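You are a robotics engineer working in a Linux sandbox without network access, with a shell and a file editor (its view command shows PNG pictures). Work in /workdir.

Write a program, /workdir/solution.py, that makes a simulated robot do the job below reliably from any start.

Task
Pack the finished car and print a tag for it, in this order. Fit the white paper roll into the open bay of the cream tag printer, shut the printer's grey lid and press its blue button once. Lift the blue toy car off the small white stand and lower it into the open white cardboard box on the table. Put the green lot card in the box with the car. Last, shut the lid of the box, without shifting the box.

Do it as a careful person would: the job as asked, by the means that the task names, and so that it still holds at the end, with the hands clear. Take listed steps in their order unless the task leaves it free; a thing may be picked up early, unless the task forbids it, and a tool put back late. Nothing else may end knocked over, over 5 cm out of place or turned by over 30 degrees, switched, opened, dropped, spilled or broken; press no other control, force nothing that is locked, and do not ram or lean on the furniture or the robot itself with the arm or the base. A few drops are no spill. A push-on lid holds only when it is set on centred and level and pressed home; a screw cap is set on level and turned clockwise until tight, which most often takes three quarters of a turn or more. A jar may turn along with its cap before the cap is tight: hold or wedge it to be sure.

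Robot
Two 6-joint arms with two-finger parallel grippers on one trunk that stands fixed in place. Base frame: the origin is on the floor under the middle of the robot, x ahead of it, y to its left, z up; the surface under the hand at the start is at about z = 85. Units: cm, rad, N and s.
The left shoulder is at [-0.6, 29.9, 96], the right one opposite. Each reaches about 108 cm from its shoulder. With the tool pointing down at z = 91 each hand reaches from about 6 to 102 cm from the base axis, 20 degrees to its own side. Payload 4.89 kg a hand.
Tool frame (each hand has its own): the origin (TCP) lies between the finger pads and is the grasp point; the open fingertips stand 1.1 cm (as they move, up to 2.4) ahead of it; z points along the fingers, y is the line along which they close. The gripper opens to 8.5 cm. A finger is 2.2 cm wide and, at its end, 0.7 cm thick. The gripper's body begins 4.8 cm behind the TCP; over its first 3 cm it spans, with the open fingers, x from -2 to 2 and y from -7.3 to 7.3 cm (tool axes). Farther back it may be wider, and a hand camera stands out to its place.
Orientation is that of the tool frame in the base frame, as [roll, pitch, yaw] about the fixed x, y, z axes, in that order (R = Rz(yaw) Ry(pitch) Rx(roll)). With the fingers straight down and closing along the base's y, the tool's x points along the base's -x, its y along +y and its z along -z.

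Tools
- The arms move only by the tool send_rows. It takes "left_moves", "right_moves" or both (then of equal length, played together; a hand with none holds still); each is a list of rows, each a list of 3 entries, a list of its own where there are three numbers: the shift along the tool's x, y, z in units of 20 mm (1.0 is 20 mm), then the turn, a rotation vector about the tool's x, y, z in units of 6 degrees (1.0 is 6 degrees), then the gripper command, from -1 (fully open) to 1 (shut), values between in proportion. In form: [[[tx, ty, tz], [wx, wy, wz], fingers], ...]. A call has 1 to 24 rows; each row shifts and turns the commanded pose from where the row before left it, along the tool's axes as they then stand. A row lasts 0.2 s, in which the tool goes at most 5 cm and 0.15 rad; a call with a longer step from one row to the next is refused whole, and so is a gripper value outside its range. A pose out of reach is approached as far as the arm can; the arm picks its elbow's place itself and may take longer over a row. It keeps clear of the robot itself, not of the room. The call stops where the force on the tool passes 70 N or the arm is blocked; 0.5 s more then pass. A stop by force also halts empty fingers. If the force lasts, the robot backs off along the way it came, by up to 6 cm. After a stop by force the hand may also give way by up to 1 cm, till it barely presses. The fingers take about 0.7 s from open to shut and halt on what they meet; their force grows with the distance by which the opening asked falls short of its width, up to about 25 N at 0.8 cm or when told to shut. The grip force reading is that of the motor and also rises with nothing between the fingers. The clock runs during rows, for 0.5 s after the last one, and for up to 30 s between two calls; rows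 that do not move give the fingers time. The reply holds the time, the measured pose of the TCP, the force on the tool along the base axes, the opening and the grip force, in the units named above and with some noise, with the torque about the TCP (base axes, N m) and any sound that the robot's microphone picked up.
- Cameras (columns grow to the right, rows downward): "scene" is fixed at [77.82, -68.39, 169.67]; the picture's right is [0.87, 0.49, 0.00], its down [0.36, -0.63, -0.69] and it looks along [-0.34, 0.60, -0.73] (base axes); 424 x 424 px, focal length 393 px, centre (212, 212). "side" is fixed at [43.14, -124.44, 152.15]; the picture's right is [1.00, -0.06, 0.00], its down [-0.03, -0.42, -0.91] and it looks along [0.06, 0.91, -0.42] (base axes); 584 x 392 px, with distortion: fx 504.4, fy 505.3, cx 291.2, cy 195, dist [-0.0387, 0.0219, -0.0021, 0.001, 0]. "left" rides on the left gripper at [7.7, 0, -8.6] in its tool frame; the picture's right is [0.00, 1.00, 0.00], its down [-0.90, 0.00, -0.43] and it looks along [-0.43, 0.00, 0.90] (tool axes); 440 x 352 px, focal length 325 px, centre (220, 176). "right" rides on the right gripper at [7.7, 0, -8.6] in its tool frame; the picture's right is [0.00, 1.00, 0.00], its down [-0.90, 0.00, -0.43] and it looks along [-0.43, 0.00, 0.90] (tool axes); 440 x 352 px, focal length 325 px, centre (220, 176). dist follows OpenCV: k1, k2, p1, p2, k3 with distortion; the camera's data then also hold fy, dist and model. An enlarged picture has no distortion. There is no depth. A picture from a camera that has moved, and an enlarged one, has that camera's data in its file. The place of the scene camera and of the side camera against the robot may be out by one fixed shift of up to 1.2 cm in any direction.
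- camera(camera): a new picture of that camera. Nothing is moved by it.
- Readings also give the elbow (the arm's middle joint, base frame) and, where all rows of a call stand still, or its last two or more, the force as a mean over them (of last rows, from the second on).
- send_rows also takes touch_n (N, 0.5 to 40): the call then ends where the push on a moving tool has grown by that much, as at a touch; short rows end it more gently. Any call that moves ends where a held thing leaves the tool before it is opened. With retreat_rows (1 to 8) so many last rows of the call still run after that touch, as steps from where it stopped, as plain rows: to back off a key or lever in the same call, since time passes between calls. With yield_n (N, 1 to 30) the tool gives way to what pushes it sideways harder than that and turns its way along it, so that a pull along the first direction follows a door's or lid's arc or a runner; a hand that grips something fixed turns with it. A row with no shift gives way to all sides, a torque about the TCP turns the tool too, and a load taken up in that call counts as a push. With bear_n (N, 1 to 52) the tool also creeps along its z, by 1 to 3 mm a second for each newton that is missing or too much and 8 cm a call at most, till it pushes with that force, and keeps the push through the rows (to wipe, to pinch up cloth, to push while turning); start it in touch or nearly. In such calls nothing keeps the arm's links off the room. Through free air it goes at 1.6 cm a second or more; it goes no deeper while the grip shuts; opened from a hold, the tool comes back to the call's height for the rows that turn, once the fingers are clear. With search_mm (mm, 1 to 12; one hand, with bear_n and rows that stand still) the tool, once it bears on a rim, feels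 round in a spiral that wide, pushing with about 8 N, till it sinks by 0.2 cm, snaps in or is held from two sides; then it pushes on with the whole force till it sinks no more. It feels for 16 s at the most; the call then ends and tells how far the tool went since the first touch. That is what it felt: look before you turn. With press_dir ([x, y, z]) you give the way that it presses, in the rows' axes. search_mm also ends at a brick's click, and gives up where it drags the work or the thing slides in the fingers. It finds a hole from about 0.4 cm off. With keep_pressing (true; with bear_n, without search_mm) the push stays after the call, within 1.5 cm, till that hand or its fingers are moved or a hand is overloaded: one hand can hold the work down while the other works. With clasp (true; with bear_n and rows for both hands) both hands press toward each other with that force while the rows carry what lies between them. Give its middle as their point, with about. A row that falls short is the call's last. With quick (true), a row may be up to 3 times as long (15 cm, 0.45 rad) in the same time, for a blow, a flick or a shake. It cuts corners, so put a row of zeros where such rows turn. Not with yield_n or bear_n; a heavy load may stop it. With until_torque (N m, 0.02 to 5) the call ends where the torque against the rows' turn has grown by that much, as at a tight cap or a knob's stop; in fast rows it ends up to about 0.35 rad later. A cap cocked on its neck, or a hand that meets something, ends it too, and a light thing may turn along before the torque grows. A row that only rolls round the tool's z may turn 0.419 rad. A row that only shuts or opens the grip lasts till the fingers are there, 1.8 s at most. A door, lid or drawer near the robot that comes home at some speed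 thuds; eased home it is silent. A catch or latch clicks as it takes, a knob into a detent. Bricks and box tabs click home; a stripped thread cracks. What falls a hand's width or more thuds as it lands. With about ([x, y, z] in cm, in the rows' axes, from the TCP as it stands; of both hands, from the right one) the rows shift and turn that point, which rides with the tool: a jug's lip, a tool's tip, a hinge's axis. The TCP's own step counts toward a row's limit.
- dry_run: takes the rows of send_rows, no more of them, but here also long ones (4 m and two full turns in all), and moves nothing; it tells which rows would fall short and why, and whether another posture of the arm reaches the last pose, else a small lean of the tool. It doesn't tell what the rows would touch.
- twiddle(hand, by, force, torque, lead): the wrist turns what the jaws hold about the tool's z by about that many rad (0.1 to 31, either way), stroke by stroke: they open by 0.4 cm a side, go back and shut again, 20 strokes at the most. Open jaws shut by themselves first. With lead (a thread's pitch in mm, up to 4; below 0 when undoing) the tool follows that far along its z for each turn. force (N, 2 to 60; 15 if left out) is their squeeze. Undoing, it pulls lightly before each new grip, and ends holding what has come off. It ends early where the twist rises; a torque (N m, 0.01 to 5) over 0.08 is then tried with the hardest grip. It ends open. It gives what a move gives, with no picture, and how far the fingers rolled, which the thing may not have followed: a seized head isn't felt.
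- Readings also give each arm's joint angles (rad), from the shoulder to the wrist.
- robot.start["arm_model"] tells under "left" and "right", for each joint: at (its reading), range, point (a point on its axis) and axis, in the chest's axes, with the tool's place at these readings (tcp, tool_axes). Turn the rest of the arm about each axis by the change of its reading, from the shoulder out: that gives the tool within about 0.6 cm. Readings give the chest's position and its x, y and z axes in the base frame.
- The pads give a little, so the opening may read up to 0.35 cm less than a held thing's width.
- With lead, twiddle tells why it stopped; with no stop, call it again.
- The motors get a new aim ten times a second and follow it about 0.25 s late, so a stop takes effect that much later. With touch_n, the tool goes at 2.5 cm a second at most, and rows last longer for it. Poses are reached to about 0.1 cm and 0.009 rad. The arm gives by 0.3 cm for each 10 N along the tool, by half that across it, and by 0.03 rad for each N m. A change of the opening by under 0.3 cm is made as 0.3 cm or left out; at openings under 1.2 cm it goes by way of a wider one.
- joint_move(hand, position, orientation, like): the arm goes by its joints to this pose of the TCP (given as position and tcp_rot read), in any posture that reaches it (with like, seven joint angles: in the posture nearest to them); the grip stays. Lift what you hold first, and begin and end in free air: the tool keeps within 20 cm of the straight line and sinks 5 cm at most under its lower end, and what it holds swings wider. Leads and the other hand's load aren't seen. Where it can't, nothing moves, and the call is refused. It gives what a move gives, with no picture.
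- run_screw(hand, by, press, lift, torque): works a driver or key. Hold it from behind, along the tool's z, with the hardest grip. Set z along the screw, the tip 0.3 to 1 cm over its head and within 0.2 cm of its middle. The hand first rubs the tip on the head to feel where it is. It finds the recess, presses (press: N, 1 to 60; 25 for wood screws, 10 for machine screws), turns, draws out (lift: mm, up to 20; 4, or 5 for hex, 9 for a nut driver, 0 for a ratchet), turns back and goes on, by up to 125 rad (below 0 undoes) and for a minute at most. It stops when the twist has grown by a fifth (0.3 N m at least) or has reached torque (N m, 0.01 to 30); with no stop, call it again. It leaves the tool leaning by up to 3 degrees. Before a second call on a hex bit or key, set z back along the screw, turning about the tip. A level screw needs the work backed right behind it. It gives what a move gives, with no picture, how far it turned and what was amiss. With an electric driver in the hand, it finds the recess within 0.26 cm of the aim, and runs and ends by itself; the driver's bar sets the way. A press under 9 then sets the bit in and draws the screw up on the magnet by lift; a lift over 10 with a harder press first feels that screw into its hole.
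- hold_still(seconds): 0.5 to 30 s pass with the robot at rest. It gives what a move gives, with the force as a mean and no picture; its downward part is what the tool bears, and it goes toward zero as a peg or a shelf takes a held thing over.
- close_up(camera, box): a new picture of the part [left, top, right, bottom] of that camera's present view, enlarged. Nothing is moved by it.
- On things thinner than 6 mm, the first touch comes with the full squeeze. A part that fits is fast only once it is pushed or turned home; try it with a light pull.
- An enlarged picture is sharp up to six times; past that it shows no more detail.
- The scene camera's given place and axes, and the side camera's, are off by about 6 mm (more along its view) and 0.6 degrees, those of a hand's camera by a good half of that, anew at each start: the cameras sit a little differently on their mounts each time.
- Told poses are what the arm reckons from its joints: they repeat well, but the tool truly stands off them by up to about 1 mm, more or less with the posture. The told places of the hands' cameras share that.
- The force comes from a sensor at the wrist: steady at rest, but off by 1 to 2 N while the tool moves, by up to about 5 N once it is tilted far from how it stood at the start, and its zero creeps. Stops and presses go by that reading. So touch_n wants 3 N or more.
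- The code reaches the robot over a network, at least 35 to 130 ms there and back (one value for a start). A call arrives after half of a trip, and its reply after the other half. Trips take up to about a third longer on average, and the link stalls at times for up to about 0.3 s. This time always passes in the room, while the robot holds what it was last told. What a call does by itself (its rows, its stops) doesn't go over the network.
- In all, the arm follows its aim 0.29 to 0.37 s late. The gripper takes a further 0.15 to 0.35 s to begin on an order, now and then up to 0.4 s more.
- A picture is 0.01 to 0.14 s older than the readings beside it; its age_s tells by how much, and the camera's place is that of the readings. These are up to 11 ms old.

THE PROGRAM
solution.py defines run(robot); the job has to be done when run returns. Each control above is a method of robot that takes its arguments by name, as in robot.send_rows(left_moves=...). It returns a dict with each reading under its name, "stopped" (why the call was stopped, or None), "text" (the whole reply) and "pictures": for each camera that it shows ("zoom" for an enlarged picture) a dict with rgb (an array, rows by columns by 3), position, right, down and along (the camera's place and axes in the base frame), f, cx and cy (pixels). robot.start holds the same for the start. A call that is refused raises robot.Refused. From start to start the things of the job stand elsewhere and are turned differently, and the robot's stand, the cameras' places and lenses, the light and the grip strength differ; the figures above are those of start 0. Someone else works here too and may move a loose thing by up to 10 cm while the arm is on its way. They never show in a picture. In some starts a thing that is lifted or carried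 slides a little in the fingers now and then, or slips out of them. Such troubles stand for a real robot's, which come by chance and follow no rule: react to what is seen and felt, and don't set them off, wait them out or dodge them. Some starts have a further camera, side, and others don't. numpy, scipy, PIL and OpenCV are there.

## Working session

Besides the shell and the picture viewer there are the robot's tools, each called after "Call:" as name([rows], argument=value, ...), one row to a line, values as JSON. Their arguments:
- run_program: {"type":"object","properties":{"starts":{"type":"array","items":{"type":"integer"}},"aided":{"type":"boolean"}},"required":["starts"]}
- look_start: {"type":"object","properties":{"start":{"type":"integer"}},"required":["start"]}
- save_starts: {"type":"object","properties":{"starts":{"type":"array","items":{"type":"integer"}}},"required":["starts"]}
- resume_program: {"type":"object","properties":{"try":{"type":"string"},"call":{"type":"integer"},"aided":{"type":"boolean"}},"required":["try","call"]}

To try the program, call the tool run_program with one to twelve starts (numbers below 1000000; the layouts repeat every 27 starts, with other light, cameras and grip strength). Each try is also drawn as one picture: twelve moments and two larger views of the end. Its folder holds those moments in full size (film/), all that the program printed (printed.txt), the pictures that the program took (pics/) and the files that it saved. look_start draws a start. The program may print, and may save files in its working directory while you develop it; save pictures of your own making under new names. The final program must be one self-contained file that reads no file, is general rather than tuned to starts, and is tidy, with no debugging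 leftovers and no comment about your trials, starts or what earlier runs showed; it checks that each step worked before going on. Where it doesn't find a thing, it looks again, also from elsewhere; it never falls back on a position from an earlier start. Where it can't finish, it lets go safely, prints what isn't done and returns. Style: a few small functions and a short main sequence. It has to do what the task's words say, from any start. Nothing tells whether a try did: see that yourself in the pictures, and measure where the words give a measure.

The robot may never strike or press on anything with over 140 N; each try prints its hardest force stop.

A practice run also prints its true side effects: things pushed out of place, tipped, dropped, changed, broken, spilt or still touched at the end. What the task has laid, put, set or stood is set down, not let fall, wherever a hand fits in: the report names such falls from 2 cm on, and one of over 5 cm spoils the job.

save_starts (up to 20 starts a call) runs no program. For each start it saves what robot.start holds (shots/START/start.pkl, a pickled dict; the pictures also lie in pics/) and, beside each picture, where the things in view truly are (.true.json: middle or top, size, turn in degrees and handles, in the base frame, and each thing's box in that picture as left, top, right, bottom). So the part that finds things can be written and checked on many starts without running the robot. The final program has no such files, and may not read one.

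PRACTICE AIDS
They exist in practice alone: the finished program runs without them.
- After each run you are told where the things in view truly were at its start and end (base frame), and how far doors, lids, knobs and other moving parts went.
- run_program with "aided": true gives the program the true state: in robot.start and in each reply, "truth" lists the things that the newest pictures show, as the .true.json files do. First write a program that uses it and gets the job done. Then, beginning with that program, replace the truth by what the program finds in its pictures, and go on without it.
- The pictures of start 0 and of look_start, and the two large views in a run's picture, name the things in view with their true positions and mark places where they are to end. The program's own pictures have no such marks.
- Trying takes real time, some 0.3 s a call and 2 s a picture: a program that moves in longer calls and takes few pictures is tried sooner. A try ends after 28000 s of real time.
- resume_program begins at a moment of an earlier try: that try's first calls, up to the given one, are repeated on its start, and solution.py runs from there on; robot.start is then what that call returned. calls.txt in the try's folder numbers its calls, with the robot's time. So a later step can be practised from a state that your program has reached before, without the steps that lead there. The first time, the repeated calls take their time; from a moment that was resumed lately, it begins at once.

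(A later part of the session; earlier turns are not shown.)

```bash
cd /workdir && sed -n 1,330p solution.py
```

```text
"""Loads a tag printer, prints a tag, packs a toy car and its lot card into a box and shuts the box.

Things are found by fitting their outlines to the hand cameras' pictures, and each step is checked by a look.
Poses are 4x4 matrices in the base frame; lengths are in cm and angles in degrees.
"""
from collections import namedtuple
from contextlib import suppress
from itertools import cycle

import cv2
import numpy as np
from scipy.spatial.transform import Rotation, Slerp


def shift(x=0.0, y=0.0, z=0.0):
    pose = np.eye(4)
    pose[:3, 3] = x, y, z
    return pose


def turn(axis, degrees):
    pose = np.eye(4)
    pose[:3, :3] = Rotation.from_euler(axis, degrees, degrees=True).as_matrix()
    return pose


def apply(pose, points):
    return np.asarray(points) @ pose[:3, :3].T + pose[:3, 3]


def heading(pose):
    return np.degrees(np.arctan2(pose[1, 0], pose[0, 0]))


def apart(a, b):
    return np.linalg.norm(a[:3, 3] - b[:3, 3])


def raised(pose, height):
    return shift(z=max(0, height - pose[2, 3])) @ pose


def grid(xs, ys, zs):
    return np.stack(np.meshgrid(xs, ys, zs), -1).reshape(-1, 3).astype(float)


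def span(a, b):
    return np.linspace(a, b, int(abs(b - a) / 1.2) + 2)


def block(low, high):
    """Points that fill the space between two corners."""
    return grid(*map(span, low, high))


inv = np.linalg.inv
DOWN = turn("y", 180)
MOUNT = shift(7.7, 0, -8.6) @ turn("y", -25.5) @ turn("z", 90)
TABLE = 85.0


def line(*corners, step=0.7):
    """Points along a polyline, each with its direction."""
    pieces = []
    for a, b in zip(np.array(corners[:-1], float), np.array(corners[1:], float)):
        count = max(2, round(np.linalg.norm(b - a) / step))
        pieces += [(a + (b - a) * (k + 0.5) / count, b - a) for k in range(count)]
    return np.array(pieces)


def rectangle(x0, x1, y0, y1, z, step=0.7, corner=0.0):
    """The four sides of a level rectangle, less its rounded corners."""
    return np.concatenate([line((x0 + corner, y, z), (x1 - corner, y, z), step=step) for y in (y0, y1)]
                          + [line((x, y0 + corner, z), (x, y1 - corner, z), step=step) for x in (x0, x1)])


def circle(x, y, z, radius, count=24):
    angles = np.arange(count) * 2 * np.pi / count
    return np.array([((x + radius * c, y + radius * s, z), (-s, c, 0)) for c, s in zip(np.cos(angles), np.sin(angles))])


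def placed(pose, outline):
    return np.stack([apply(pose, outline[:, 0]), outline[:, 1] @ pose[:3, :3].T], 1)


def balanced(rgb):
    """Colours relative to the table's white. Its cast is taken where it isn't overexposed; where it is, it stays white."""
    level, burnt = rgb.min(2), rgb > 250
    white, sound = float(np.percentile(level, 87.5)), ~burnt.any(2)
    cast = np.median(rgb[sound & (level >= np.percentile(level[sound], 75))], 0)
    return np.maximum(rgb * cast.min() / cast, burnt * np.minimum(level, white)[..., None]) / white


class View:
    """A picture with its camera's pose, its white-balanced colours and its edges."""

    def __init__(self, picture, pose):
        self.pose, self.f = pose, picture["f"]
        self.centre = np.array([picture["cx"], picture["cy"]]) - 0.5
        rgb = cv2.GaussianBlur(picture["rgb"].astype(np.float32), (0, 0), 0.9)
        self.rgb = balanced(rgb)
        v, u = np.indices(rgb.shape[:2])
        self.hidden = (v > 225) & (abs(u - self.centre[0]) > 100)
        self.fields = {0: self.trace_edges()}

    def trace_edges(self):
        """Thin edges, each as a vector at twice the angle of its direction."""
        soft = np.sqrt(self.rgb)
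        dx, dy = cv2.Sobel(soft, -1, 1, 0) / 8, cv2.Sobel(soft, -1, 0, 1) / 8
        field = np.dstack([(dy * dy - dx * dx).sum(2), -2 * (dx * dy).sum(2)])
        power = np.linalg.norm(field, axis=2) + 1e-12
        strength = np.sqrt(power)
        across = 0.5 * np.arctan2(-field[..., 1], -field[..., 0])
        v, u = np.indices(strength.shape, np.float32)
        sides = [cv2.remap(strength, u + s * np.cos(across), v + s * np.sin(across), cv2.INTER_LINEAR) for s in (1, -1)]
        grain = np.percentile(strength, 30)
        weight = np.clip((strength - 2 * grain - 0.002) / 0.012, 0, 1) * (strength >= np.maximum(*sides))
        return field * (weight / power)[..., None].astype(np.float32)

    def edges(self, blur):
        if blur not in self.fields:
            self.fields[blur] = cv2.GaussianBlur(self.fields[0], (0, 0), blur) * (2.5 * blur)
            self.fields[blur][self.hidden] = np.nan
        return self.fields[blur]

    def pixels(self, points):
        local = apply(inv(self.pose), points)
        return local[..., :2] / np.maximum(local[..., 2:], 1e-3) * self.f + self.centre

    def hide(self, points):
        """Leaves out what a solid with these corners covers in the picture."""
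        if apply(inv(self.pose), points)[:, 2].min() > 1:
            hull = cv2.convexHull(self.pixels(points).astype(np.int32))
            self.hidden |= cv2.fillConvexPoly(np.zeros(self.hidden.shape, np.uint8), hull, 1) > 0

    def shows(self, colour, points):
        """For each point: 1 where the picture has that colour, 0 where it hasn't, nan outside the picture."""
        u, v = np.moveaxis(np.round(self.pixels(points)).astype(int), -1, 0)
        inside = (u >= 0) & (v >= 0) & (u < self.rgb.shape[1]) & (v < self.rgb.shape[0])
        mask = np.where(self.hidden, np.nan, colour(*np.moveaxis(self.rgb, -1, 0)))
        return np.where(inside, mask[v * inside, u * inside], np.nan)

    def agreement(self, outline, poses, slack):
        """For each pose and outline point: 1 on a like edge, about 0 elsewhere, nan outside the picture."""
        local = (inv(self.pose) @ poses).astype(np.float32)
        points = local[:, :3, :3] @ outline[:, 0].T.astype(np.float32) + local[:, :3, 3:]
        along = local[:, :3, :3] @ outline[:, 1].T.astype(np.float32)
        depth = np.maximum(points[:, 2], 1e-3)
        x, y = points[:, 0] / depth, points[:, 1] / depth
        dx, dy = along[:, 0] - x * along[:, 2], along[:, 1] - y * along[:, 2]
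        blur = 2 ** int(np.clip(np.round(np.log2(slack * self.f / np.median(depth) + 1e-6)), 0, 4))
        u, v = x * np.float32(self.f) + np.float32(self.centre[0]), y * np.float32(self.f) + np.float32(self.centre[1])
        edge = cv2.remap(self.edges(blur), u, v, cv2.INTER_LINEAR, borderValue=(np.nan, np.nan))
        return np.clip((edge[..., 0] * (dx * dx - dy * dy) + edge[..., 1] * 2 * dx * dy) / (dx * dx + dy * dy + 1e-9), -0.2, 1)


def support(outline, poses, views, slack=0.0):
    """How much of the outline lies on edges, from 0 to 1, for each pose."""
    scores = []
    for start in range(0, len(poses), 4000):
        hits = np.hstack([view.agreement(outline, poses[start:start + 4000], slack) for view in views])
        seen = np.maximum(np.isfinite(hits).sum(1), 0.8 * len(outline))
        scores.append(np.nansum(hits, 1) / seen)
    return np.concatenate(scores)


def nudged(pose, steps):
    """The pose after each step of x, y, z and three turns in its own axes."""
    moves = np.tile(np.eye(4), (len(steps), 1, 1))
    moves[:, :3, :3] = Rotation.from_rotvec(steps[:, 3:], degrees=True).as_matrix()
    moves[:, :3, 3] = steps[:, :3]
    return pose @ moves


def fit(outline, pose, spread, views):
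    """Slides an outline onto the pictures' edges; gives its pose and its support."""
    random = np.random.default_rng(0)
    lever = np.radians(np.linalg.norm(outline[:, 0] - outline[:, 0].mean(0), axis=1).mean())
    mean, spread = np.zeros(6), np.array(spread, float)
    cover = np.diag(spread ** 2)
    slack = 0.5 * max(spread[:3].max(), spread[3:].max() * lever)
    for _ in range(16):
        steps = random.multivariate_normal(mean, cover, 250, method="eigh")
        best = steps[np.argsort(-support(outline, nudged(pose, steps), views, slack))[:30]]
        cover = 0.35 * cover + 0.65 * (best - mean).T @ (best - mean) / len(best)
        mean, slack = best.mean(0), slack * 0.72
    pose = nudged(pose, mean[None])
    return pose[0], support(outline, pose, views)[0]


def mirrored(outline):
    """The outline together with its mirror image in y."""
    return np.concatenate([outline, outline * (1, -1, 1)])


OPEN_PADS = mirrored(np.concatenate([
    line((-1.06, 4.25, -1.6), (-1.06, 4.25, 0.5), step=0.2),
    line((-0.6, 4.25, 1.08), (0.6, 4.25, 1.08), step=0.12),
    line((1.0, 4.3, 0.89), (1.0, 4.87, 0.89), step=0.06),
    line((1.1, 4.92, -2.63), (1.1, 4.92, 0.5), step=0.2),
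    line((1.1, 4.4, -2.63), (1.1, 4.4, 0.5), step=0.3),
    line((1.1, 4.4, -2.63), (1.1, 4.92, -2.63), step=0.07)]))


def camera_pose(picture):
    pose = shift(*picture["position"])
    pose[:3, :3] = Rotation.from_matrix(np.transpose([picture[axis] for axis in ("right", "down", "along")])).as_matrix()
    return pose


def true_mount(pictures):
    """Where a hand's camera truly sits on the tool, from how it sees its own open pads."""
    views = [View(picture, np.eye(4)) for picture in pictures]
    for view in views:
        view.hidden[:] = False
    pads = placed(inv(MOUNT), OPEN_PADS)
    tries = [fit(pads, shift(z=depth), (0.3, 0.3, 0.4, 0, 0, 0.3), views) for depth in (-0.8, 0, 0.8)]
    error, quality = max(tries, key=lambda found: found[1])
    return MOUNT @ inv(error) if quality > 0.4 else MOUNT


def blue(r, g, b):
    return (b > 1.5 * r + 0.03) & (b > 1.1 * g)


def yellow(r, g, b):
    return (g > 1.4 * b + 0.05) & (r > g) & (r < 1.5 * g)


def orange(r, g, b):
    return (r > 1.5 * g + 0.05) & (g > 1.1 * b)


def green(r, g, b):
    return (g > 1.05 * r) & (g > b) & (g > 0.525 * (r + b)) & (r > 0.2) & (r > 0.7 * g)


def cardboard(r, g, b):
    return (g > 0.15) & (b > 0.84 * r) & (b < (1.09 - 0.125 * g) * r) & (abs(g - r) < 0.06 * r)


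def dark(r, g, b):
    return (r < 0.45) & (g < 0.45) & (b < 0.45)


def pale(r, g, b):
    return (r > 0.55) & (g > 0.55) & (b > 0.5)


def paper(r, g, b):
    return (g > 0.97) & (r > 1.035 * b) & (abs(r - g) < 0.04)


# A shape's patch has its colour, and so has its origin, which lies at one of its heights. It looks the same after a
# turn by its period. Step and spread set the search for it, and least is the support that it needs. The origins: on the
# roll's top face or in its middle, on the printer's button, the car's roof, the card's middle and the box's hinge.
Shape = namedtuple("Shape", "outline colour patch heights period step spread least bulk")
ROLL = Shape(
    outline=np.concatenate([circle(0, 0, 0, 2.9, 36), circle(0, 0, 0, 0.95, 16)]),
    colour=dark, patch=grid(0, 0, 0), heights=(91.0, 92.7, 99.4), period=0, step=0.5, spread=(0.4, 0.4, 0.1, 0, 0, 0), least=0.47,
    bulk=block((-2.9, -2.9, -6), (2.9, 2.9, 0)))
LYING_ROLL = Shape(
    outline=mirrored(np.concatenate([placed(turn("x", 90), circle(0, 0, 3, 2.9, 40)[3:18]),
                                     line((2.9, 0, 0), (2.9, 3, 0), step=0.45), line((-2.9, 0, 0), (-2.9, 3, 0), step=0.45)])),
    colour=paper, patch=grid((-1, 1), (-2, 0, 2), 2.7), heights=(87.9,), period=180, step=0.6, spread=(0.5, 0.5, 0.2, 0, 0, 4),
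    least=0.45, bulk=block((-2.9, -3, -2.9), (2.9, 3, 2.9)))
PRINTER = Shape(
    outline=np.concatenate([circle(0, 0, 0, 0.97, 16), circle(4.05, -1.1, -0.5, 0.5, 8), circle(4.05, 8.0, -0.5, 0.5, 8),
                            rectangle(-0.85, 0.95, 2.45, 8.0, -0.5, step=0.5),
                            line((9, -0.15, -0.5), (2.75, -0.15, -0.5), (2.75, 7.05, -0.5), (9, 7.05, -0.5)),
                            line((12, -1.95, -0.5), (-2.4, -1.95, -0.5), (-2.4, 8.85, -0.5), (12, 8.85, -0.5), step=1.0)]),
    colour=blue, patch=grid(0, 0, 0), heights=(93.9,), period=360, step=0.5, spread=(0.4, 0.4, 0.1, 0, 0, 3), least=0.38,
    bulk=np.vstack([block((-2.4, -2, -8), (12.5, 9, -0.5)), block((11, -2, 0), (12.5, 9, 10))]))
CAR = Shape(
    outline=np.concatenate([rectangle(-2.42, 2.42, -2.88, 2.88, 0, step=0.25, corner=1.0), circle(0.6, 0, 0.3, 0.45, 8),
                            rectangle(-9.9, 6.3, -4.05, 4.05, -3.0, step=0.5, corner=2.0)]),
    colour=yellow, patch=grid((-1.5, 0, 1.5), (-1.8, 1.8), 0), heights=(94.2, 91.4), period=360, step=0.7,
    spread=(0.5, 0.5, 0.3, 0, 0, 4), least=0.35, bulk=block((-10.1, -4.2, -6.2), (6.4, 4.2, 0)))
CARD = Shape(
    outline=rectangle(-6.35, 6.35, -3.8, 3.8, 0, step=0.5),
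    colour=green, patch=grid((-5, -2, 2, 5), (-2.6, 0, 2.6), 0), heights=(85.1, 87.3, 89.5, 91.7, 93.9), period=180, step=1.0,
    spread=(0.7, 0.7, 1.0, 3, 5, 4), least=0.35, bulk=block((-6.4, -3.8, 0), (6.4, 3.8, 0)))
FLAT_CARD = CARD._replace(heights=(85.1,), spread=(0.7, 0.7, 0, 0, 0, 4))
CARD_REST = CARD._replace(bulk=block((-3.7, -2.1, -6.5), (3.7, 2.1, -0.5)))
DRIVER = Shape(
    outline=circle(0, 0, 0, 1.7, 24),
    colour=orange, patch=grid(0, 0, 0), heights=(105.0,), period=0, step=0.5, spread=(0.4, 0.4, 0, 0, 0, 0), least=0.2,
    bulk=block((-2, -2, -18), (2, 2, 1.5)))
BOX_LID = np.concatenate([line((-9.75, 0, 0), (-9.75, -11.1, 0), (9.75, -11.1, 0), (9.75, 0, 0), step=1.0),
                          line((-9, -11.4, -1.7), (9, -11.4, -1.7), step=1.0)])


def open_box(lid):
    """The box with its lid at that angle."""
    swing = turn("x", -lid)
    outline = np.concatenate([rectangle(-9.7, 9.7, -11.1, -0.3, -0.25), placed(swing, BOX_LID)])
    patch = np.vstack([grid((-8, -3, 3, 8), (-9.7, -1.5), -1), grid((-8, 8), -5.6, -1),
                       apply(swing, grid((-8, -3, 3, 8), (-3, -6, -9), 0))])
    cover = np.vstack([block((-9.8, -11.2, 0), (9.8, 0, 0)), block((-9, -11.1, -2), (9, -11.1, -1))])
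    bulk = np.vstack([block((-9.8, -11.2, -8.6), (9.8, 0, 0)), apply(swing, cover)])
    return Shape(outline, cardboard, patch, heights=(93.7,), period=360, step=1.5, spread=(0.8, 0.8, 0, 0, 0, 4), least=0.3, bulk=bulk)


def share(colour, points, views):
    """Of the points along the last axis but one, the share that the pictures show in that colour."""
    votes = np.concatenate([view.shows(colour, points) for view in views], -1)
    return np.nansum(votes, -1) / np.maximum(np.isfinite(votes).sum(-1), 0.7 * points.shape[-2])


def tint(shape, poses, views):
    return share(shape.colour, shape.patch @ poses[:, :3, :3].transpose(0, 2, 1) + poses[:, None, :3, 3], views)


def find(shape, views, near=(62, 0), within=75):
    """The pose at which the pictures show the shape best, with its support."""
    offsets = np.arange(-within, within, shape.step)
    spots = grid(near[0] + offsets, near[1] + offsets, shape.heights)
    spots = spots[(np.hypot(*(spots[:, :2] - near[:2]).T) < within) & (share(shape.colour, spots[:, None], views) > 0.4)]
    poses = np.array([turn("z", yaw) for yaw in range(0, max(shape.period, 1), 9)], np.float32)[None].repeat(len(spots), 0)
    poses[..., :3, 3] = spots[:, None]
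    poses = poses.reshape(-1, 4, 4)
    tints = tint(shape, poses, views)
    poses, tints = poses[tints > 0.4], tints[tints > 0.4]
    if not len(poses):
        return None, 0
    scores = tints ** 2 * support(shape.outline[::2], poses, views, 0.5 * shape.step)
    found = []
    for _ in range(6):
        start = poses[np.argmax(scores)].astype(float)
        pose, quality = fit(shape.outline, start, shape.spread, views)
```

```bash
cd /workdir && sed -n 330,700p solution.py
```

```text
        pose, quality = fit(shape.outline, start, shape.spread, views)
        found.append((pose, quality * min(1, 0.2 + tint(shape, pose[None], views)[0])))
        scores[(np.linalg.norm(poses[:, :3, 3] - start[:3, 3], axis=1) < 2) & (poses[:, :3, 0] @ start[:3, 0] > 0.95)] = -1
    return max(found, key=lambda result: result[1])


class Mishap(Exception):
    """A step went wrong in a way that a new try may put right."""


class Thing:
    """A thing on the table: the shapes that it may show and, while that is known, its pose."""

    def __init__(self, name, *shapes):
        self.name, self.shapes, self.shape, self.pose = name, shapes, shapes[0], None

    def search(self, views):
        for shape in self.shapes:
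            pose, quality = find(shape, views)
            if self.pose is None and quality > shape.least:
                self.shape, self.pose = shape, pose

    def sight(self, *views):
        """Where the pictures show it, at or near its last place."""
        pose, quality = fit(self.shape.outline, self.pose, np.multiply(self.shape.spread, 0.7), views)
        if quality > 0.65:
            return pose
        elsewhere, better = find(self.shape, views, self.pose[:2, 3], 13)
        if better > max(quality + 0.1, self.shape.least):
            return elsewhere
        if quality < 0.8 * self.shape.least:
            self.pose = None
            raise Mishap(f"the {self.name} is no longer in sight")
        return pose

    def check(self, *views):
        """Takes its pose anew from the pictures; tells how far it has moved."""
        before, self.pose = self.pose, self.sight(*views)
        return apart(before, self.pose)


# What a hand holds, its pose in the tool's frame and its width between the fingers.
Load = namedtuple("Load", "thing seat width")
OPEN = 8.5


def aimed(point, distance, bearing=0, pitch=0):
    """The tool's pose at which its camera looks at a point, pitched from straight down toward a bearing."""
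    camera = shift(*point) @ turn("z", bearing) @ turn("y", -pitch) @ DOWN @ shift(z=-distance) @ turn("z", 90)
    return camera @ inv(MOUNT)


def solids(opening):
    """The gripper as blocks in its own frame: fingers, links, body, wrist, camera and plug."""
    fingers, links = opening / 2 + 1.3, 6.1 + 0.14 * opening
    return np.array([[(-1.1, -fingers, -3), (1.1, fingers, 2.4 - 0.018 * opening ** 2)], [(-2, -links, -8.5), (2, links, -2.6)],
                     [(-3.8, -3.8, -15), (3.8, 3.8, -8)], [(-6, -6, -30), (6, 6, -15)],
                     [(3, -4, -12), (9.8, 4, -7.5)], [(-6.4, -2.5, -14), (-3, 2.5, -9)]])


class Hand:
    """One arm with its gripper and its camera."""

    def __init__(self, robot, side):
        self.robot, self.side, self.sign = robot, side, 1 if side == "left" else -1
        self.opening, self.load, self.other, self.clicks = OPEN, None, None, 0
        self.note(robot.start)
        pictures = [robot.start["pictures"][side], robot.camera(camera=side)["pictures"][side]]
        self.correction = inv(camera_pose(pictures[0])) @ self.pose @ true_mount(pictures)

    def note(self, reply):
        self.width = reply[self.side + "_gripper_width"]
        self.pose = shift(*reply[self.side + "_position"])
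        self.pose[:3, :3] = Rotation.from_euler("xyz", reply[self.side + "_tcp_rot"]).as_matrix()

    def mind_load(self, reply):
        slipped = f"({self.side} hand): the held thing left" in (reply["stopped"] or "")
        if self.load and (slipped or reply[self.side + "_gripper_width"] < self.load.width - 1):
            lost, self.load = self.load, None
            raise Mishap(f"the {lost.thing.name} slipped out of the fingers")

    def bearing(self, point):
        """The direction in which the arm stretches to a point."""
        return np.degrees(np.arctan2(point[1] - 42 * self.sign, point[0] - 6))

    def split(self, pose):
        """The tool's lean, and its yaw as the wrist has to take it: within half a turn of the arm's direction."""
        arm = self.bearing(pose[:3, 3])
        rotation = Rotation.from_matrix((pose @ DOWN)[:3, :3])
        yaw = (2 * np.degrees(np.arctan2(*rotation.as_quat()[2:])) - arm + 180) % 360 - 180 + arm
        return rotation * Rotation.from_euler("z", -yaw, degrees=True), yaw

    def twist(self, pose):
        return abs(self.split(pose)[1] - self.bearing(pose[:3, 3]))

    def path(self, goals, pace, origin=None):
        """Poses on straight lines through the goals, eased at each and at most pace cm apart."""
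        poses = []
        for start, goal in zip([self.pose if origin is None else origin, *goals], goals):
            (lean0, yaw0), (lean1, yaw1) = self.split(start), self.split(goal)
            angle = abs(yaw1 - yaw0) + np.degrees((lean0.inv() * lean1).magnitude())
            count = int(np.ceil(1.5 * max(apart(start, goal) / pace, angle / 8, 0.1)))
            leans = Slerp([0, 1], Rotation.concatenate([lean0, lean1]))
            for t in np.arange(1, count + 1) / count:
                s = min(t * t * (3 - 2 * t), 1)
                pose = shift(*start[:3, 3] + s * (goal - start)[:3, 3])
                pose[:3, :3] = leans(s).as_matrix()
                poses.append(pose @ turn("z", yaw0 + s * (yaw1 - yaw0)) @ DOWN)
        return poses

    def rows(self, poses):
        steps = inv(np.array([self.pose, *poses[:-1]])) @ np.array(poses)
        turns = Rotation.from_matrix(steps[:, :3, :3]).as_rotvec(degrees=True) / 6
        return [[(step[:3, 3] / 2).tolist(), spin.tolist(), 1 - 2 * self.opening / OPEN] for step, spin in zip(steps, turns)]

    def follow(self, poses, **options):
        """Moves through the poses; tells why it was stopped, if it was."""
        rows = self.rows(poses)
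        for first in range(0, len(rows), 24):
            reply = self.robot.send_rows(**{self.side + "_moves": rows[first:first + 24]}, **options)
            self.note(reply)
            self.clicks += "click" in reply["text"].partition("heard:")[2]
            self.mind_load(reply)
            self.other.mind_load(reply)
            if reply["stopped"]:
                return reply["stopped"]

    def move(self, *goals, pace=4.5, **options):
        stopped = self.follow(self.path(goals, pace) + [goals[-1]], **options)
        if stopped or apart(self.pose, goals[-1]) > 0.6:
            raise Mishap(f"the {self.side} hand didn't get through: {stopped or 'out of reach'}")

    def touch(self, goal, force):
        """Creeps toward the goal till it meets something; tells how far short it ended."""
        self.follow(self.path([goal], 0.5), touch_n=force)
        return apart(self.pose, goal)

    def blocks(self):
        """The gripper and its load as blocks in the tool's frame."""
        bulk = apply(self.load.seat, self.load.thing.shape.bulk) if self.load else np.zeros((1, 3))
        return np.vstack([solids(self.width), [[bulk.min(0), bulk.max(0)]]])

    def way(self, goal):
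        """Up till all on the table is cleared, across, and down to the goal; a load keeps well inside the table's edge."""
        start, end = (raised(pose, 109.5 + self.blocks()[..., 2].max()) for pose in (self.pose, goal))
        inside = [shift(max(0, 42 - (pose @ self.load.seat)[0, 3])) @ pose for pose in (start, end) if self.load and apart(start, end) > 20]
        return [start, *inside, end, goal]

    def travel(self, goal):
        self.move(*self.way(goal), pace=3.5 if self.load else 4.5)

    def reaches(self, route):
        poses = self.path(self.way(route[0]) + route[1:], 30)
        poses = poses[::-(len(poses) // 24 + 1)][::-1]
        return "every row is in reach" in self.robot.dry_run(**{self.side + "_moves": self.rows(poses)})["text"]

    def choose(self, options, route=lambda option: option):
        """The first of the options whose route the arm can take."""
        for option in options:
            if self.reaches(route(option)):
                return option
        raise Mishap(f"the {self.side} hand has no way to get there")

    def grip(self, opening):
        self.opening = min(opening, OPEN)
        self.follow([self.pose])

    def take(self, thing, pose, width):
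        self.grip(0)
        if abs(self.width - width) > 0.4:
            raise Mishap(f"the fingers missed the {thing.name}")
        self.load, thing.pose = Load(thing, inv(self.pose) @ pose, width), None

    def ease_off(self, points):
        """Lifts the load just off its place, and a little aside if it would graze a neighbour on its way up."""
        def room(pose):
            return min(clearance([shift(z=up) @ pose for up in range(7)], self.blocks(), points), 1)

        self.move(max([shift(x, y, 0.5) @ self.pose for x, y in ((0, 0), (1.5, 0), (0, 1.5), (-1.5, 0), (0, -1.5))], key=room), pace=0.5)

    def release(self, opening):
        self.load = None
        self.grip(opening)

    def see(self, with_load=False):
        """A view from the hand's camera that leaves out the other hand and, unless asked for, what that holds."""
        picture = self.robot.camera(camera=self.side)["pictures"][self.side]
        view = View(picture, camera_pose(picture) @ self.correction)
        for corners in self.other.blocks()[:-1 if with_load else None]:
            view.hide(apply(self.other.pose, grid(*corners.T)))
        return view

    def look(self, point, distance, bearings, pitch):
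        """Looks at a point along the first of the bearings that the arm can take."""
        self.travel(self.choose([aimed(point, distance, bearing, pitch) for bearing in bearings], lambda pose: [pose]))
        return self.see()

    def look_down(self, point, aside=0):
        """Looks straight down on a point, turned aside from the arm's direction as far as asked or as it can."""
        return self.look(point, 39 if self.load else 32, self.bearing(point) + np.array([aside, aside * 0.6, 0, 50, -50]), 0)

    def reseat(self, outline, views):
        """Finds how the load has slid along the pads and pivoted on them."""
        pose, quality = fit(placed(self.load.seat, outline), self.pose, (0.4, 0, 0.5, 0, 4, 0), views)
        if quality < 0.25:
            raise Mishap(f"the {self.load.thing.name} can't be seen in the hand")
        self.load = self.load._replace(seat=inv(self.pose) @ pose @ self.load.seat)

    def park(self):
        self.travel(shift(42, 52 * self.sign, 122) @ DOWN)

    def withdraw(self):
        """Backs out of whatever the hand was doing, keeping its load."""
        if self.pose[2, 3] < 112:
            self.grip(0 if self.load else self.width + 0.8)
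            self.follow(self.path([self.pose @ shift(z=-6)], 1.5))
        self.park()
        if not self.load:
            self.grip(OPEN)


def clearance(poses, blocks, points):
    """The least distance between the points and the blocks carried through the poses; negative inside one."""
    least = np.inf
    for pose in poses:
        local = apply(inv(pose), points)[:, None]
        beyond = np.maximum(blocks[:, 0] - local, local - blocks[:, 1])
        least = min(least, (np.linalg.norm(np.maximum(beyond, 0), axis=2) + np.minimum(beyond.max(2), 0)).min(initial=np.inf))
    return least


def by_room(options, room, enough=2.5):
    """The options that leave any room: first, in their order, those with enough of it, then the roomier ones."""
    rooms = np.array([min(room(option), enough) for option in options])
    return [options[k] for k in np.argsort(-rooms, kind="stable") if rooms[k] > 0.2]


# Sets of spots (x, y toward the hand's own side, pitch) at which a hand looks to survey the table. As the table is
# longer on the left, the left hand adds the far spot to each set.
OUTLOOKS = (((48, 16, 5), (46, 38, 5), (72, 28, 12)), ((44, 2, 10), (42, 26, 0), (62, 32, 8)),
            ((40, 12, 0), (44, 32, 5), (68, 14, 25)), ((46, -8, 22), (58, 22, 5), (50, 44, 15)))
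FAR_SPOT = 70, 56, 20


class Bench:
    """The two hands and what they know of the things on the table."""

    def __init__(self, robot):
        self.hands = self.left, self.right = Hand(robot, "left"), Hand(robot, "right")
        self.left.other, self.right.other = self.right, self.left
        self.roll, self.printer = Thing("roll", ROLL, LYING_ROLL), Thing("printer", PRINTER)
        self.car, self.card, self.box = Thing("car", CAR), Thing("card", CARD), Thing("box", open_box(100))
        self.loose = [self.roll, self.printer, self.car, self.card, self.box, Thing("card's rest", CARD_REST), Thing("screwdriver", DRIVER)]
        self.outlooks, self.lid, self.pressed = cycle(OUTLOOKS), 100.0, False

    def holds(self, thing):
        return any(hand.load and hand.load.thing is thing for hand in self.hands)

    def survey(self):
        """Looks over the table, from other places each time, for all that has no known place."""
        views, outlook = [], next(self.outlooks)
        for hand, spots in (self.left, (*outlook, FAR_SPOT)), (self.right, outlook):
            for x, y, pitch in spots:
                point = x, y * hand.sign, TABLE
                views.append(hand.look(point, 56, (0, hand.bearing(point)), pitch))
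            hand.park()
        for thing in self.loose:
            if thing.pose is None and not self.holds(thing):
                thing.search(views)

    def locate(self, thing):
        for _ in OUTLOOKS:
            if thing.pose is None:
                self.survey()
        if thing.pose is None:
            raise Mishap(f"the {thing.name} is nowhere in sight")
        return thing.pose

    def obstacles(self, but=None):
        """Points that fill the things which a hand may run into."""
        clouds = [apply(thing.pose, thing.shape.bulk) for thing in self.loose if thing is not but and thing.pose is not None]
        return np.vstack([np.empty((0, 3)), *clouds])

    def set_down(self, hand):
        """Sets a hand's load on a free spot at the front of the table."""
        blocks, points = hand.blocks(), self.obstacles()
        spots = [shift(40, y, TABLE + blocks[..., 2].max()) @ turn("z", -90 * hand.sign) @ DOWN for y in sorted(range(-21, 45, 3), key=abs)]
        spots = by_room(spots, lambda spot: clearance([shift(z=up) @ spot for up in range(0, 21, 5)], blocks, points), 6)
        spot = hand.choose(spots, lambda spot: [spot])
        hand.travel(shift(z=3) @ spot)
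        hand.touch(shift(z=-1.5) @ spot, 3)
        hand.release(OPEN)
        hand.withdraw()

    def start_over(self, keep=None):
        """Backs the hands out and frees them of all but the thing to keep."""
        first, second = sorted(self.hands, key=lambda hand: (bool(hand.load), hand.pose[2, 3]))
        with suppress(Mishap):
            first.withdraw()
        second.withdraw()
        first.withdraw()
        for hand in self.hands:
            if hand.load and hand.load.thing is not keep:
                self.set_down(hand)


def pick_from_above(bench, hand, thing, grips, width):
    """Comes down on a thing in stages, looking at it anew at each, and takes it by the roomiest grip."""
    def descent(grip):
        return [thing.pose @ grip @ shift(z=-back) for back in range(20, -1, -2)]

    points = bench.obstacles(thing)
    for _ in range(3):
        grip = hand.choose(by_room(grips, lambda grip: clearance(descent(grip), solids(OPEN), points)), lambda grip: descent(grip)[::5])
        hand.travel(descent(grip)[0])
        if thing.check(hand.see()) > 1.5:
            continue
        hand.move(descent(grip)[-1] @ shift(z=-5))
        if thing.check(hand.see()) > 1.5:
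            continue
        hand.move(descent(grip)[-1], pace=0.5, touch_n=6)
        hand.take(thing, thing.pose, width)
        return hand.ease_off(points)
    raise Mishap(f"the {thing.name} doesn't stay put")


# The tool's pose, from the middle of the lying roll, as the right hand holds it by its end faces.
END_GRIP = DOWN @ shift(z=-2.8)


def pick_roll(bench):
    """The left hand takes the roll if it stands, the right if it lies; from too far off the other brings it nearer."""
    roll, above = bench.roll, shift(z=20) @ bench.locate(bench.roll)
    if roll.shape is ROLL:
        yaws = sorted(range(-90, 100, 15), key=lambda yaw: abs(yaw - 45))
        hand, grips, width = bench.left, [turn("z", yaw) @ DOWN @ shift(z=0.5) for yaw in yaws], 5.7
    else:
        hand, grips, width = bench.right, [turn("z", yaw) @ END_GRIP for yaw in (0, 180)], 6.0
    if any(hand.reaches([above @ grip]) for grip in grips):
        return pick_from_above(bench, hand, roll, grips, width)
    pick_from_above(bench, hand.other, roll, grips, width)
    bench.set_down(hand.other)
    pick_roll(bench)


def hand_over(giver, taker, grasp, pose, width):
    """The taker closes in on the thing at that pose and grips it; the giver lets go and makes way."""
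    taker.move(grasp @ shift(z=-4), pace=2)
    taker.move(grasp, pace=0.5, touch_n=6)
    taker.take(giver.load.thing, pose, width)
    giver.release(OPEN)
    giver.move(giver.pose @ shift(z=-8))
    giver.park()


def hand_over_roll(bench):
    """The left hand holds the roll out aslant, and the right takes it by its end faces."""
    left, right, points = bench.left, bench.right, bench.obstacles()
    giving, taking = turn("x", -45) @ turn("z", 90) @ DOWN @ shift(z=-2.5), turn("x", 45) @ END_GRIP
    swept = [shift(z=up) @ pose @ shift(z=-back) for pose in (giving, taking) for up in (0, 5, 10) for back in (0, 8)]
    middles = [shift(x, y, z) for z in (98, 103, 108, 113) for y in (-28, -34, -22) for x in (48, 42, 54)]
    middles = by_room(middles, lambda middle: clearance(middle @ swept, solids(OPEN), points), 4)
    middle = left.choose(middles, lambda middle: [middle @ giving])
    left.travel(middle @ giving)
    right.travel(middle @ taking @ shift(z=-10))
    foot = circle(0, 0, -6, 2.9, 48)
    outline = np.concatenate([ROLL.outline, foot[apply(left.load.seat, foot[:, 0])[:, 0] > 0.5]])
    left.reseat(outline, [left.see(), right.see(with_load=True)])
    roll = left.pose @ left.load.seat
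    grasp = shift(*apply(roll, (0, 0, -3))) @ turn("x", np.degrees(np.arctan2(roll[2, 2], roll[1, 2]))) @ END_GRIP
    hand_over(left, right, grasp, roll, 6.0)
```

```bash
cd /workdir && sed -n 700,1017p solution.py
```

```text
    hand_over(left, right, grasp, roll, 6.0)


def over_bay(bench, x, z, lean):
    """The hand's pose that holds the roll's middle x beyond the middle of the bay and z above its rim."""
    return bench.locate(bench.printer) @ shift(6.9 + x, 3.45, z - 0.65) @ turn("y", -lean) @ END_GRIP


def look_at_printer(bench):
    bench.right.travel(over_bay(bench, -4.5, 15, 6))
    view = bench.right.see()
    bench.printer.check(view)
    return view


def load_roll(bench):
    hand = bench.right
    for neighbour in bench.box, bench.card:
        bench.locate(neighbour)
    look_at_printer(bench)
    hand.park()
    pick_roll(bench)
    if bench.left.load:
        hand_over_roll(bench)
    hand.move(raised(hand.pose, 100), pace=2.5)
    ahead = over_bay(bench, -6, 7, 15)
    low_way_is_free = clearance(hand.path([ahead], 3), hand.blocks(), bench.obstacles(bench.printer)) > 2
    hand.move(*[ahead] if low_way_is_free else hand.way(ahead), pace=3)
    hand.move(over_bay(bench, -1.2, 7, 10), over_bay(bench, -0.3, 4, 4), pace=2)
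    if hand.touch(over_bay(bench, -0.3, -1.8, 4), 4) > 2.2:
        raise Mishap("the roll doesn't go into the bay")
    hand.move(hand.pose @ shift(z=-0.1))
    hand.release(6.8)
    hand.move(over_bay(bench, -0.5, 4, 6), over_bay(bench, -4, 15, 10))
    hand.grip(OPEN)


def printer_shows(bench, colour, patch):
    """The share of a patch on the printer that has this colour, seen from above."""
    view = look_at_printer(bench)
    return share(colour, apply(bench.printer.pose, patch), [view])


def roll_is_in(bench):
    return printer_shows(bench, pale, grid((6.1, 6.9, 7.7), np.linspace(1.25, 5.65, 9), -1.9)) > 0.9


def lid_route(hinge, length, opening, tool):
    """Poses at which the shut fingers stay behind a lid's free edge as it swings shut."""
    route, side = [], np.sign(tool[:3, 0] @ hinge[:3, 1])
    for angle in np.linspace(opening, 0, int(opening / 4) + 2):
        edge = apply(hinge @ turn("x", -angle), (0, -length, 0.1))
        contact = edge + 1.8 * (hinge @ turn("x", -min(angle, 90)))[:3, 1]
        route.append(shift(*contact) @ tool @ shift(1.1 * side, 0, -2.4))
    return route


def shut_lid(hand, route, force):
    """Leads a lid round by the route and presses it home."""
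    hand.grip(0)
    hand.travel(route[0] @ shift(z=-6))
    hand.move(route[0], pace=0.5, touch_n=force)
    if hand.follow(route[1:-3]) or hand.touch(shift(z=-1) @ route[-1], force) > 1.5:
        raise Mishap("something keeps the lid from shutting")
    hand.move(hand.pose @ shift(z=-5))
    hand.grip(OPEN)


def shut_printer(bench):
    printer = bench.locate(bench.printer)
    hinge = printer @ shift(12.3, 3.45, 0.2) @ turn("z", -90)
    shut_lid(bench.right, lid_route(hinge, 10.1, 92, turn("z", heading(printer)) @ turn("y", -25) @ DOWN), 5)


def printer_is_shut(bench):
    return printer_shows(bench, pale, grid((3.2, 5, 7), (-1.1, 3.45, 8), 0.2)) < 0.1


def print_tag(bench):
    hand, button = bench.right, bench.locate(bench.printer) @ DOWN @ shift(z=-2.4)
    if bench.pressed:
        return
    hand.grip(0)
    hand.travel(button @ shift(z=-2))
    clicks = hand.clicks
    hand.touch(button @ shift(z=0.8), 6)
    hand.move(button @ shift(z=-4))
    bench.pressed = hand.clicks > clicks
    hand.grip(OPEN)


def tag_is_out(bench):
    return printer_shows(bench, pale, grid(span(-6, -3.5), span(1.5, 5.4), -6)) > 0.4


def look_into_box(bench, *asides):
    """Takes the box's place and its lid's angle from above; opposed views make up for the camera's aim."""
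    box, poses = bench.box, []
    bench.right.park()
    for aside in asides:
        view = bench.left.look_down(apply(bench.locate(box), (0, -4.5, 0)), aside)
        box.check(view)
        poses.append(box.pose)
    if apart(poses[0], poses[-1]) > 1.5:
        raise Mishap("the box has moved")
    angles, change = np.arange(50, 153.0), inv(poses[0]) @ poses[-1]
    bench.lid = angles[np.argmax(support(BOX_LID, box.pose @ [turn("x", -angle) for angle in angles], [view]))]
    box.shape, box.pose = open_box(bench.lid), poses[0] @ shift(*change[:3, 3] / 2) @ turn("z", heading(change) / 2)
    return view


# How a thing goes into the box: its pose at a station, the stations (y, z, lean) in the box's frame on its way in and on
# the hand's way out, the opening that lets it go, and the slants to the box from which the other hand can watch.
Passage = namedtuple("Passage", "seating way_in way_out opening slants")
CAR_PASSAGE = Passage(shift(x=1.85), [(-8, 20.5, 10), (-7.1, 8, 10), (-6.9, 6.5, 10), (-6.9, 1.5, 10), (-6.3, -0.5, 3), (-6.3, -3.1, 3)],
                      [(-6.6, 1.5, 3), (-8.4, 2.5, 10), (-8, 20.5, 10)], 6.4, (35, 145))
CARD_PASSAGE = Passage(turn("x", 90) @ shift(y=3.8), [(-7, 9, 20), (-3, 2, 24), (-0.9, -2.5, 24), (-0.7, -4.5, 24), (-0.6, -7.1, 18)],
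                       [(-1.7, -4, 24), (-5, 2, 24), (-7, 9, 20)], 1.2, (55, 125, 235, 305))


def box_routes(bench, hand, passage):
    """The hand's poses at the stations of a passage, with its load facing either way."""
    routes = [[bench.box.pose @ shift(0, y, z) @ turn("x", lean) @ turn("z", facing) @ passage.seating @ inv(hand.load.seat)
               for y, z, lean in passage.way_in + passage.way_out] for facing in (0, 180)]
    return sorted(routes, key=lambda route: hand.twist(route[0]))


def lower_into_box(bench, hand, passage):
    """Lowers a hand's load into the box and lets it go, while the other hand watches from the side."""
    watcher, box, bottom = hand.other, bench.box.pose, len(passage.way_in) - 1
    bearings = sorted(hand.sign * np.arange(45, 151, 15),
                      key=lambda bearing: -np.cos(np.radians(bearing - heading(box) - passage.slants)).max())
    hand.travel(hand.choose(box_routes(bench, hand, passage))[0])
    watcher.look(apply(box, (0, -4, 4)), 44, bearings, 50)
    hand.reseat(hand.load.thing.shape.outline, [hand.see(), watcher.see(with_load=True)])
    route = hand.choose(box_routes(bench, hand, passage))
    for station in route[:2]:
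        hand.move(station, pace=2)
        if apart(box, bench.box.sight(watcher.see())) > 1.3:
            raise Mishap("the box has moved")
    hand.move(*route[2:bottom], pace=0.5, touch_n=5)
    if hand.touch(route[bottom], 3) > 2.5:
        raise Mishap(f"the {hand.load.thing.name} doesn't go into the box")
    hand.release(passage.opening)
    hand.move(*route[bottom + 1:], pace=2)
    hand.grip(OPEN)


def pack_car(bench):
    hand = bench.left
    bench.locate(bench.car)
    look_into_box(bench, -90, 90)
    pick_from_above(bench, hand, bench.car, [shift(-0.6, 0, 0.5) @ turn("z", yaw) @ DOWN for yaw in (0, 180)], 5.65)
    hand.move(raised(hand.pose, 116), pace=2.5)
    lower_into_box(bench, hand, CAR_PASSAGE)


def car_is_in(bench):
    view, box = look_into_box(bench, 0), bench.box.pose
    car, quality = find(CAR, [view], apply(box, (0, -5.6, 0)), 5)
    return quality > CAR.least and car[2, 3] < 92.8 and abs(car[:3, 0] @ box[:3, 0]) > 0.97


# The card's pose in the frame of the tool that pinches the middle of a long edge.
PINCHED = shift(z=4.75) @ turn("x", -90)
# The places (y) along the table's front edge at which an arm can lay its fingers along that edge.
PINCH_SPOTS = {"left": (56, 60), "right": (-19, -24, -29, -34)}


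def pinch(hand, card, side, along, slope, rise, opening):
    """Pinches the card's long edge on that side by its faces, sloping down to a point a little above it."""
    grasp = card.pose @ side @ shift(along, 1.9, rise) @ turn("x", slope - 90) @ DOWN @ shift(z=-2.4)
    hand.grip(opening)
    hand.travel(grasp @ shift(z=-6))
    if card.check(hand.see()) > 1:
        card.pose = None
        raise Mishap("the card has moved")
    hand.move(grasp, pace=0.5, touch_n=6)
    hand.take(card, grasp @ PINCHED @ shift(x=along), 0)
    hand.move(shift(z=10) @ hand.pose, pace=2)


def pick_card(bench):
    """The right hand pinches the card where it stands out over its rest; a fallen one is fetched from the table."""
    hand, card, middle = bench.right, bench.card, bench.locate(bench.card)[:3, 3]
    if middle[2] < TABLE + 5:
        return fetch_flat_card(bench, bench.left if middle[1] > bench.box.pose[1, 3] else bench.right)
    card.check(hand.look(middle, 33, (60, 30, 90), 30), hand.look(middle, 33, (0, 30, -30), 5))
    if card.pose[2, 3] < TABLE + 5:
        raise Mishap("the card has fallen")
    pinch(hand, card, turn("z", 180 * (card.pose[0, 1] < 0)), 0, 18, 1.3, 4)


def table_edge(hand):
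    """How far ahead the table begins, from the lines of the metal strip along its front."""
    strip = np.concatenate([line((x, 15 * hand.sign, TABLE), (x, 35 * hand.sign, TABLE)) for x in (0, 1.8, 2.8, 4.3)])
    view, xs = hand.look_down((32, 25 * hand.sign, TABLE)), np.arange(21, 38, 0.1)
    scores = support(strip, np.array([shift(x) for x in xs]), [view], 0.15)
    if scores.max() < 0.2:
        raise Mishap("the table's edge can't be seen")
    return xs[scores.argmax()]


def drag_route(bench, hand, edge):
    """The fingertips' way with the flat card, to where its end stands out over the edge and the wrist has room."""
    def room(route):
        poses, wrist = hand.path(route, 5, route[0]), shift(edge, route[-1][1, 3] + 18, TABLE)
        return min(clearance(poses, solids(5.5), points), clearance([wrist], np.array([[(-9, -10, 12), (6, 10, 26)]]), points),
                   clearance(poses @ inv(route[0]) @ start, np.array([[(-5.4, -2.8, 0), (5.4, 2.8, 0)]]), points))

    card, points, (x, y, z) = bench.card.pose, bench.obstacles(bench.card), bench.card.pose[:3, 3]
    start, front = card @ turn("z", 180 * (card[0, 0] < 0)), min(x, edge + 6)
    spots = sorted(PINCH_SPOTS[hand.side], key=lambda spot: abs(spot - y))
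    ways = [[start, *(shift(u - x, v - y) @ start for u, v in (bend, (front, spot))), shift(edge + 2, spot, z) @ turn("z", 12)]
            for spot in spots for bend in ((front, y), (x, y), (x, spot))]
    presses = [shift(x=along) @ turn("z", yaw) @ turn("y", -lean) @ DOWN @ shift(z=-1.9)
               for lean in (0, 25) for along, yaw in ((4.5, 0), (2, -90), (2, 90), (0, 0))]
    return hand.choose(by_room([[stop @ press for stop in way] for press in presses for way in ways], room, 1.2))


def slide_card(bench, hand, edge):
    """Drags the card there stroke by stroke, as it lags behind the fingertips."""
    card = bench.card
    card.shape, card.pose = FLAT_CARD, shift(*card.pose[:2, 3], TABLE + 0.1) @ turn("z", heading(card.pose))
    for _ in range(16):
        card.check(hand.look_down(apply(card.pose, (0, 0, 4))))
        route = drag_route(bench, hand, edge)
        if abs((route[-1] - route[0])[0, 3]) < 0.7 and apart(route[0], route[-1]) < 1.8 and route[0][:3, 0] @ route[-1][:3, 0] > 0.99:
            return
        hand.grip(5.5)
        hand.travel(shift(z=3) @ route[0])
        hand.touch(shift(z=-1) @ route[0], 3)
        hand.follow(hand.path([shift(z=hand.pose[2, 3] - stop[2, 3]) @ stop for stop in route[1:]], 1.2)[:16], bear_n=8)
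        card.pose = shift(*(hand.pose - route[0])[:2, 3]) @ card.pose
        hand.follow(hand.path([shift(z=4) @ hand.pose], 2))
    raise Mishap("the card doesn't follow the fingers")


def fetch_flat_card(bench, hand):
    """Slides the card out over the table's front edge and pinches it there, reaching along the edge from the left."""
    card, edge = bench.card, table_edge(hand)
    slide_card(bench, hand, edge)
    side = turn("z", 180 * (card.pose[1, 1] < 0))
    border = card.pose @ side @ shift(y=3.8)
    pinch(hand, card, side, (edge - 2.8 - border[0, 3]) / border[0, 0], 14, 1.7, 6)


def hand_over_card(bench):
    """The right hand holds the card out level, and the left pinches its other long edge."""
    left, right = bench.left, bench.right
    right.travel(shift(45, -18, 124) @ turn("z", -135) @ turn("x", -90) @ DOWN)
    grasp = right.pose @ right.load.seat @ turn("x", 180) @ inv(PINCHED)
    left.travel(grasp @ shift(z=-9))
    hand_over(right, left, grasp, grasp @ PINCHED, 0)


def pack_card(bench):
    """Stands the card in the gap between the car and the wall that bears the hinge."""
    left, right = bench.hands
    look_into_box(bench, 90, -90)
    left.park()
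    if not bench.holds(bench.card):
        pick_card(bench)
    if right.load and not any(map(right.reaches, box_routes(bench, right, CARD_PASSAGE))):
        hand_over_card(bench)
    lower_into_box(bench, left if left.load else right, CARD_PASSAGE)


def card_is_in(bench):
    view = look_into_box(bench, 0)
    return share(green, apply(bench.box.pose, grid(span(-9, 9), np.arange(-10.8, 0, 0.4), 0)), [view]) > 0.015


def shut_box(bench):
    hand, box, points = bench.left, bench.locate(bench.box), bench.obstacles(bench.box)
    routes = [lid_route(box, 11.15, bench.lid + 10, turn("z", heading(box) + yaw) @ DOWN) for yaw in (90, 270)]
    routes = by_room(sorted(routes, key=lambda route: hand.twist(route[0])), lambda route: clearance(route[::3], solids(0), points))
    shut_lid(hand, hand.choose(routes), 4)


def box_is_shut(bench):
    top = apply(bench.box.pose, grid(span(-9, 9), span(-10.5, -0.5), 0))
    view = bench.left.look_down(top.mean(0))
    return share(pale, top, [view]) > 0.85 and share(blue, top, [view]) < 0.01


def attempt(robot, bench, act, worked, cargo):
    """Does a step till a look shows that it worked; before each new try the hands back off."""
    for again in range(8):
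        try:
            if again:
                bench.start_over(keep=bench.card)
                if cargo and not bench.holds(cargo) and cargo.pose is None and worked(bench):
                    return True
            act(bench)
            if worked(bench):
                return True
        except (Mishap, robot.Refused) as trouble:
            print("Trouble:", trouble)
    return False


def run(robot):
    bench = Bench(robot)
    steps = [("fit the roll into the printer", load_roll, roll_is_in, bench.roll),
             ("shut the printer's lid", shut_printer, printer_is_shut, None),
             ("print the tag", print_tag, tag_is_out, None),
             ("lower the car into the box", pack_car, car_is_in, bench.car),
             ("put the card in the box", pack_card, card_is_in, bench.card),
             ("shut the box", shut_box, box_is_shut, None)]
    while steps and attempt(robot, bench, *steps[0][1:]):
        cargo = steps.pop(0)[-1]
        bench.loose = [thing for thing in bench.loose if thing is not cargo]
    try:
        bench.start_over()
    except (Mishap, robot.Refused) as trouble:
        print("Trouble:", trouble)
    print("Not done: " + "; ".join(step[0] for step in steps) if steps else "All done.")
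```

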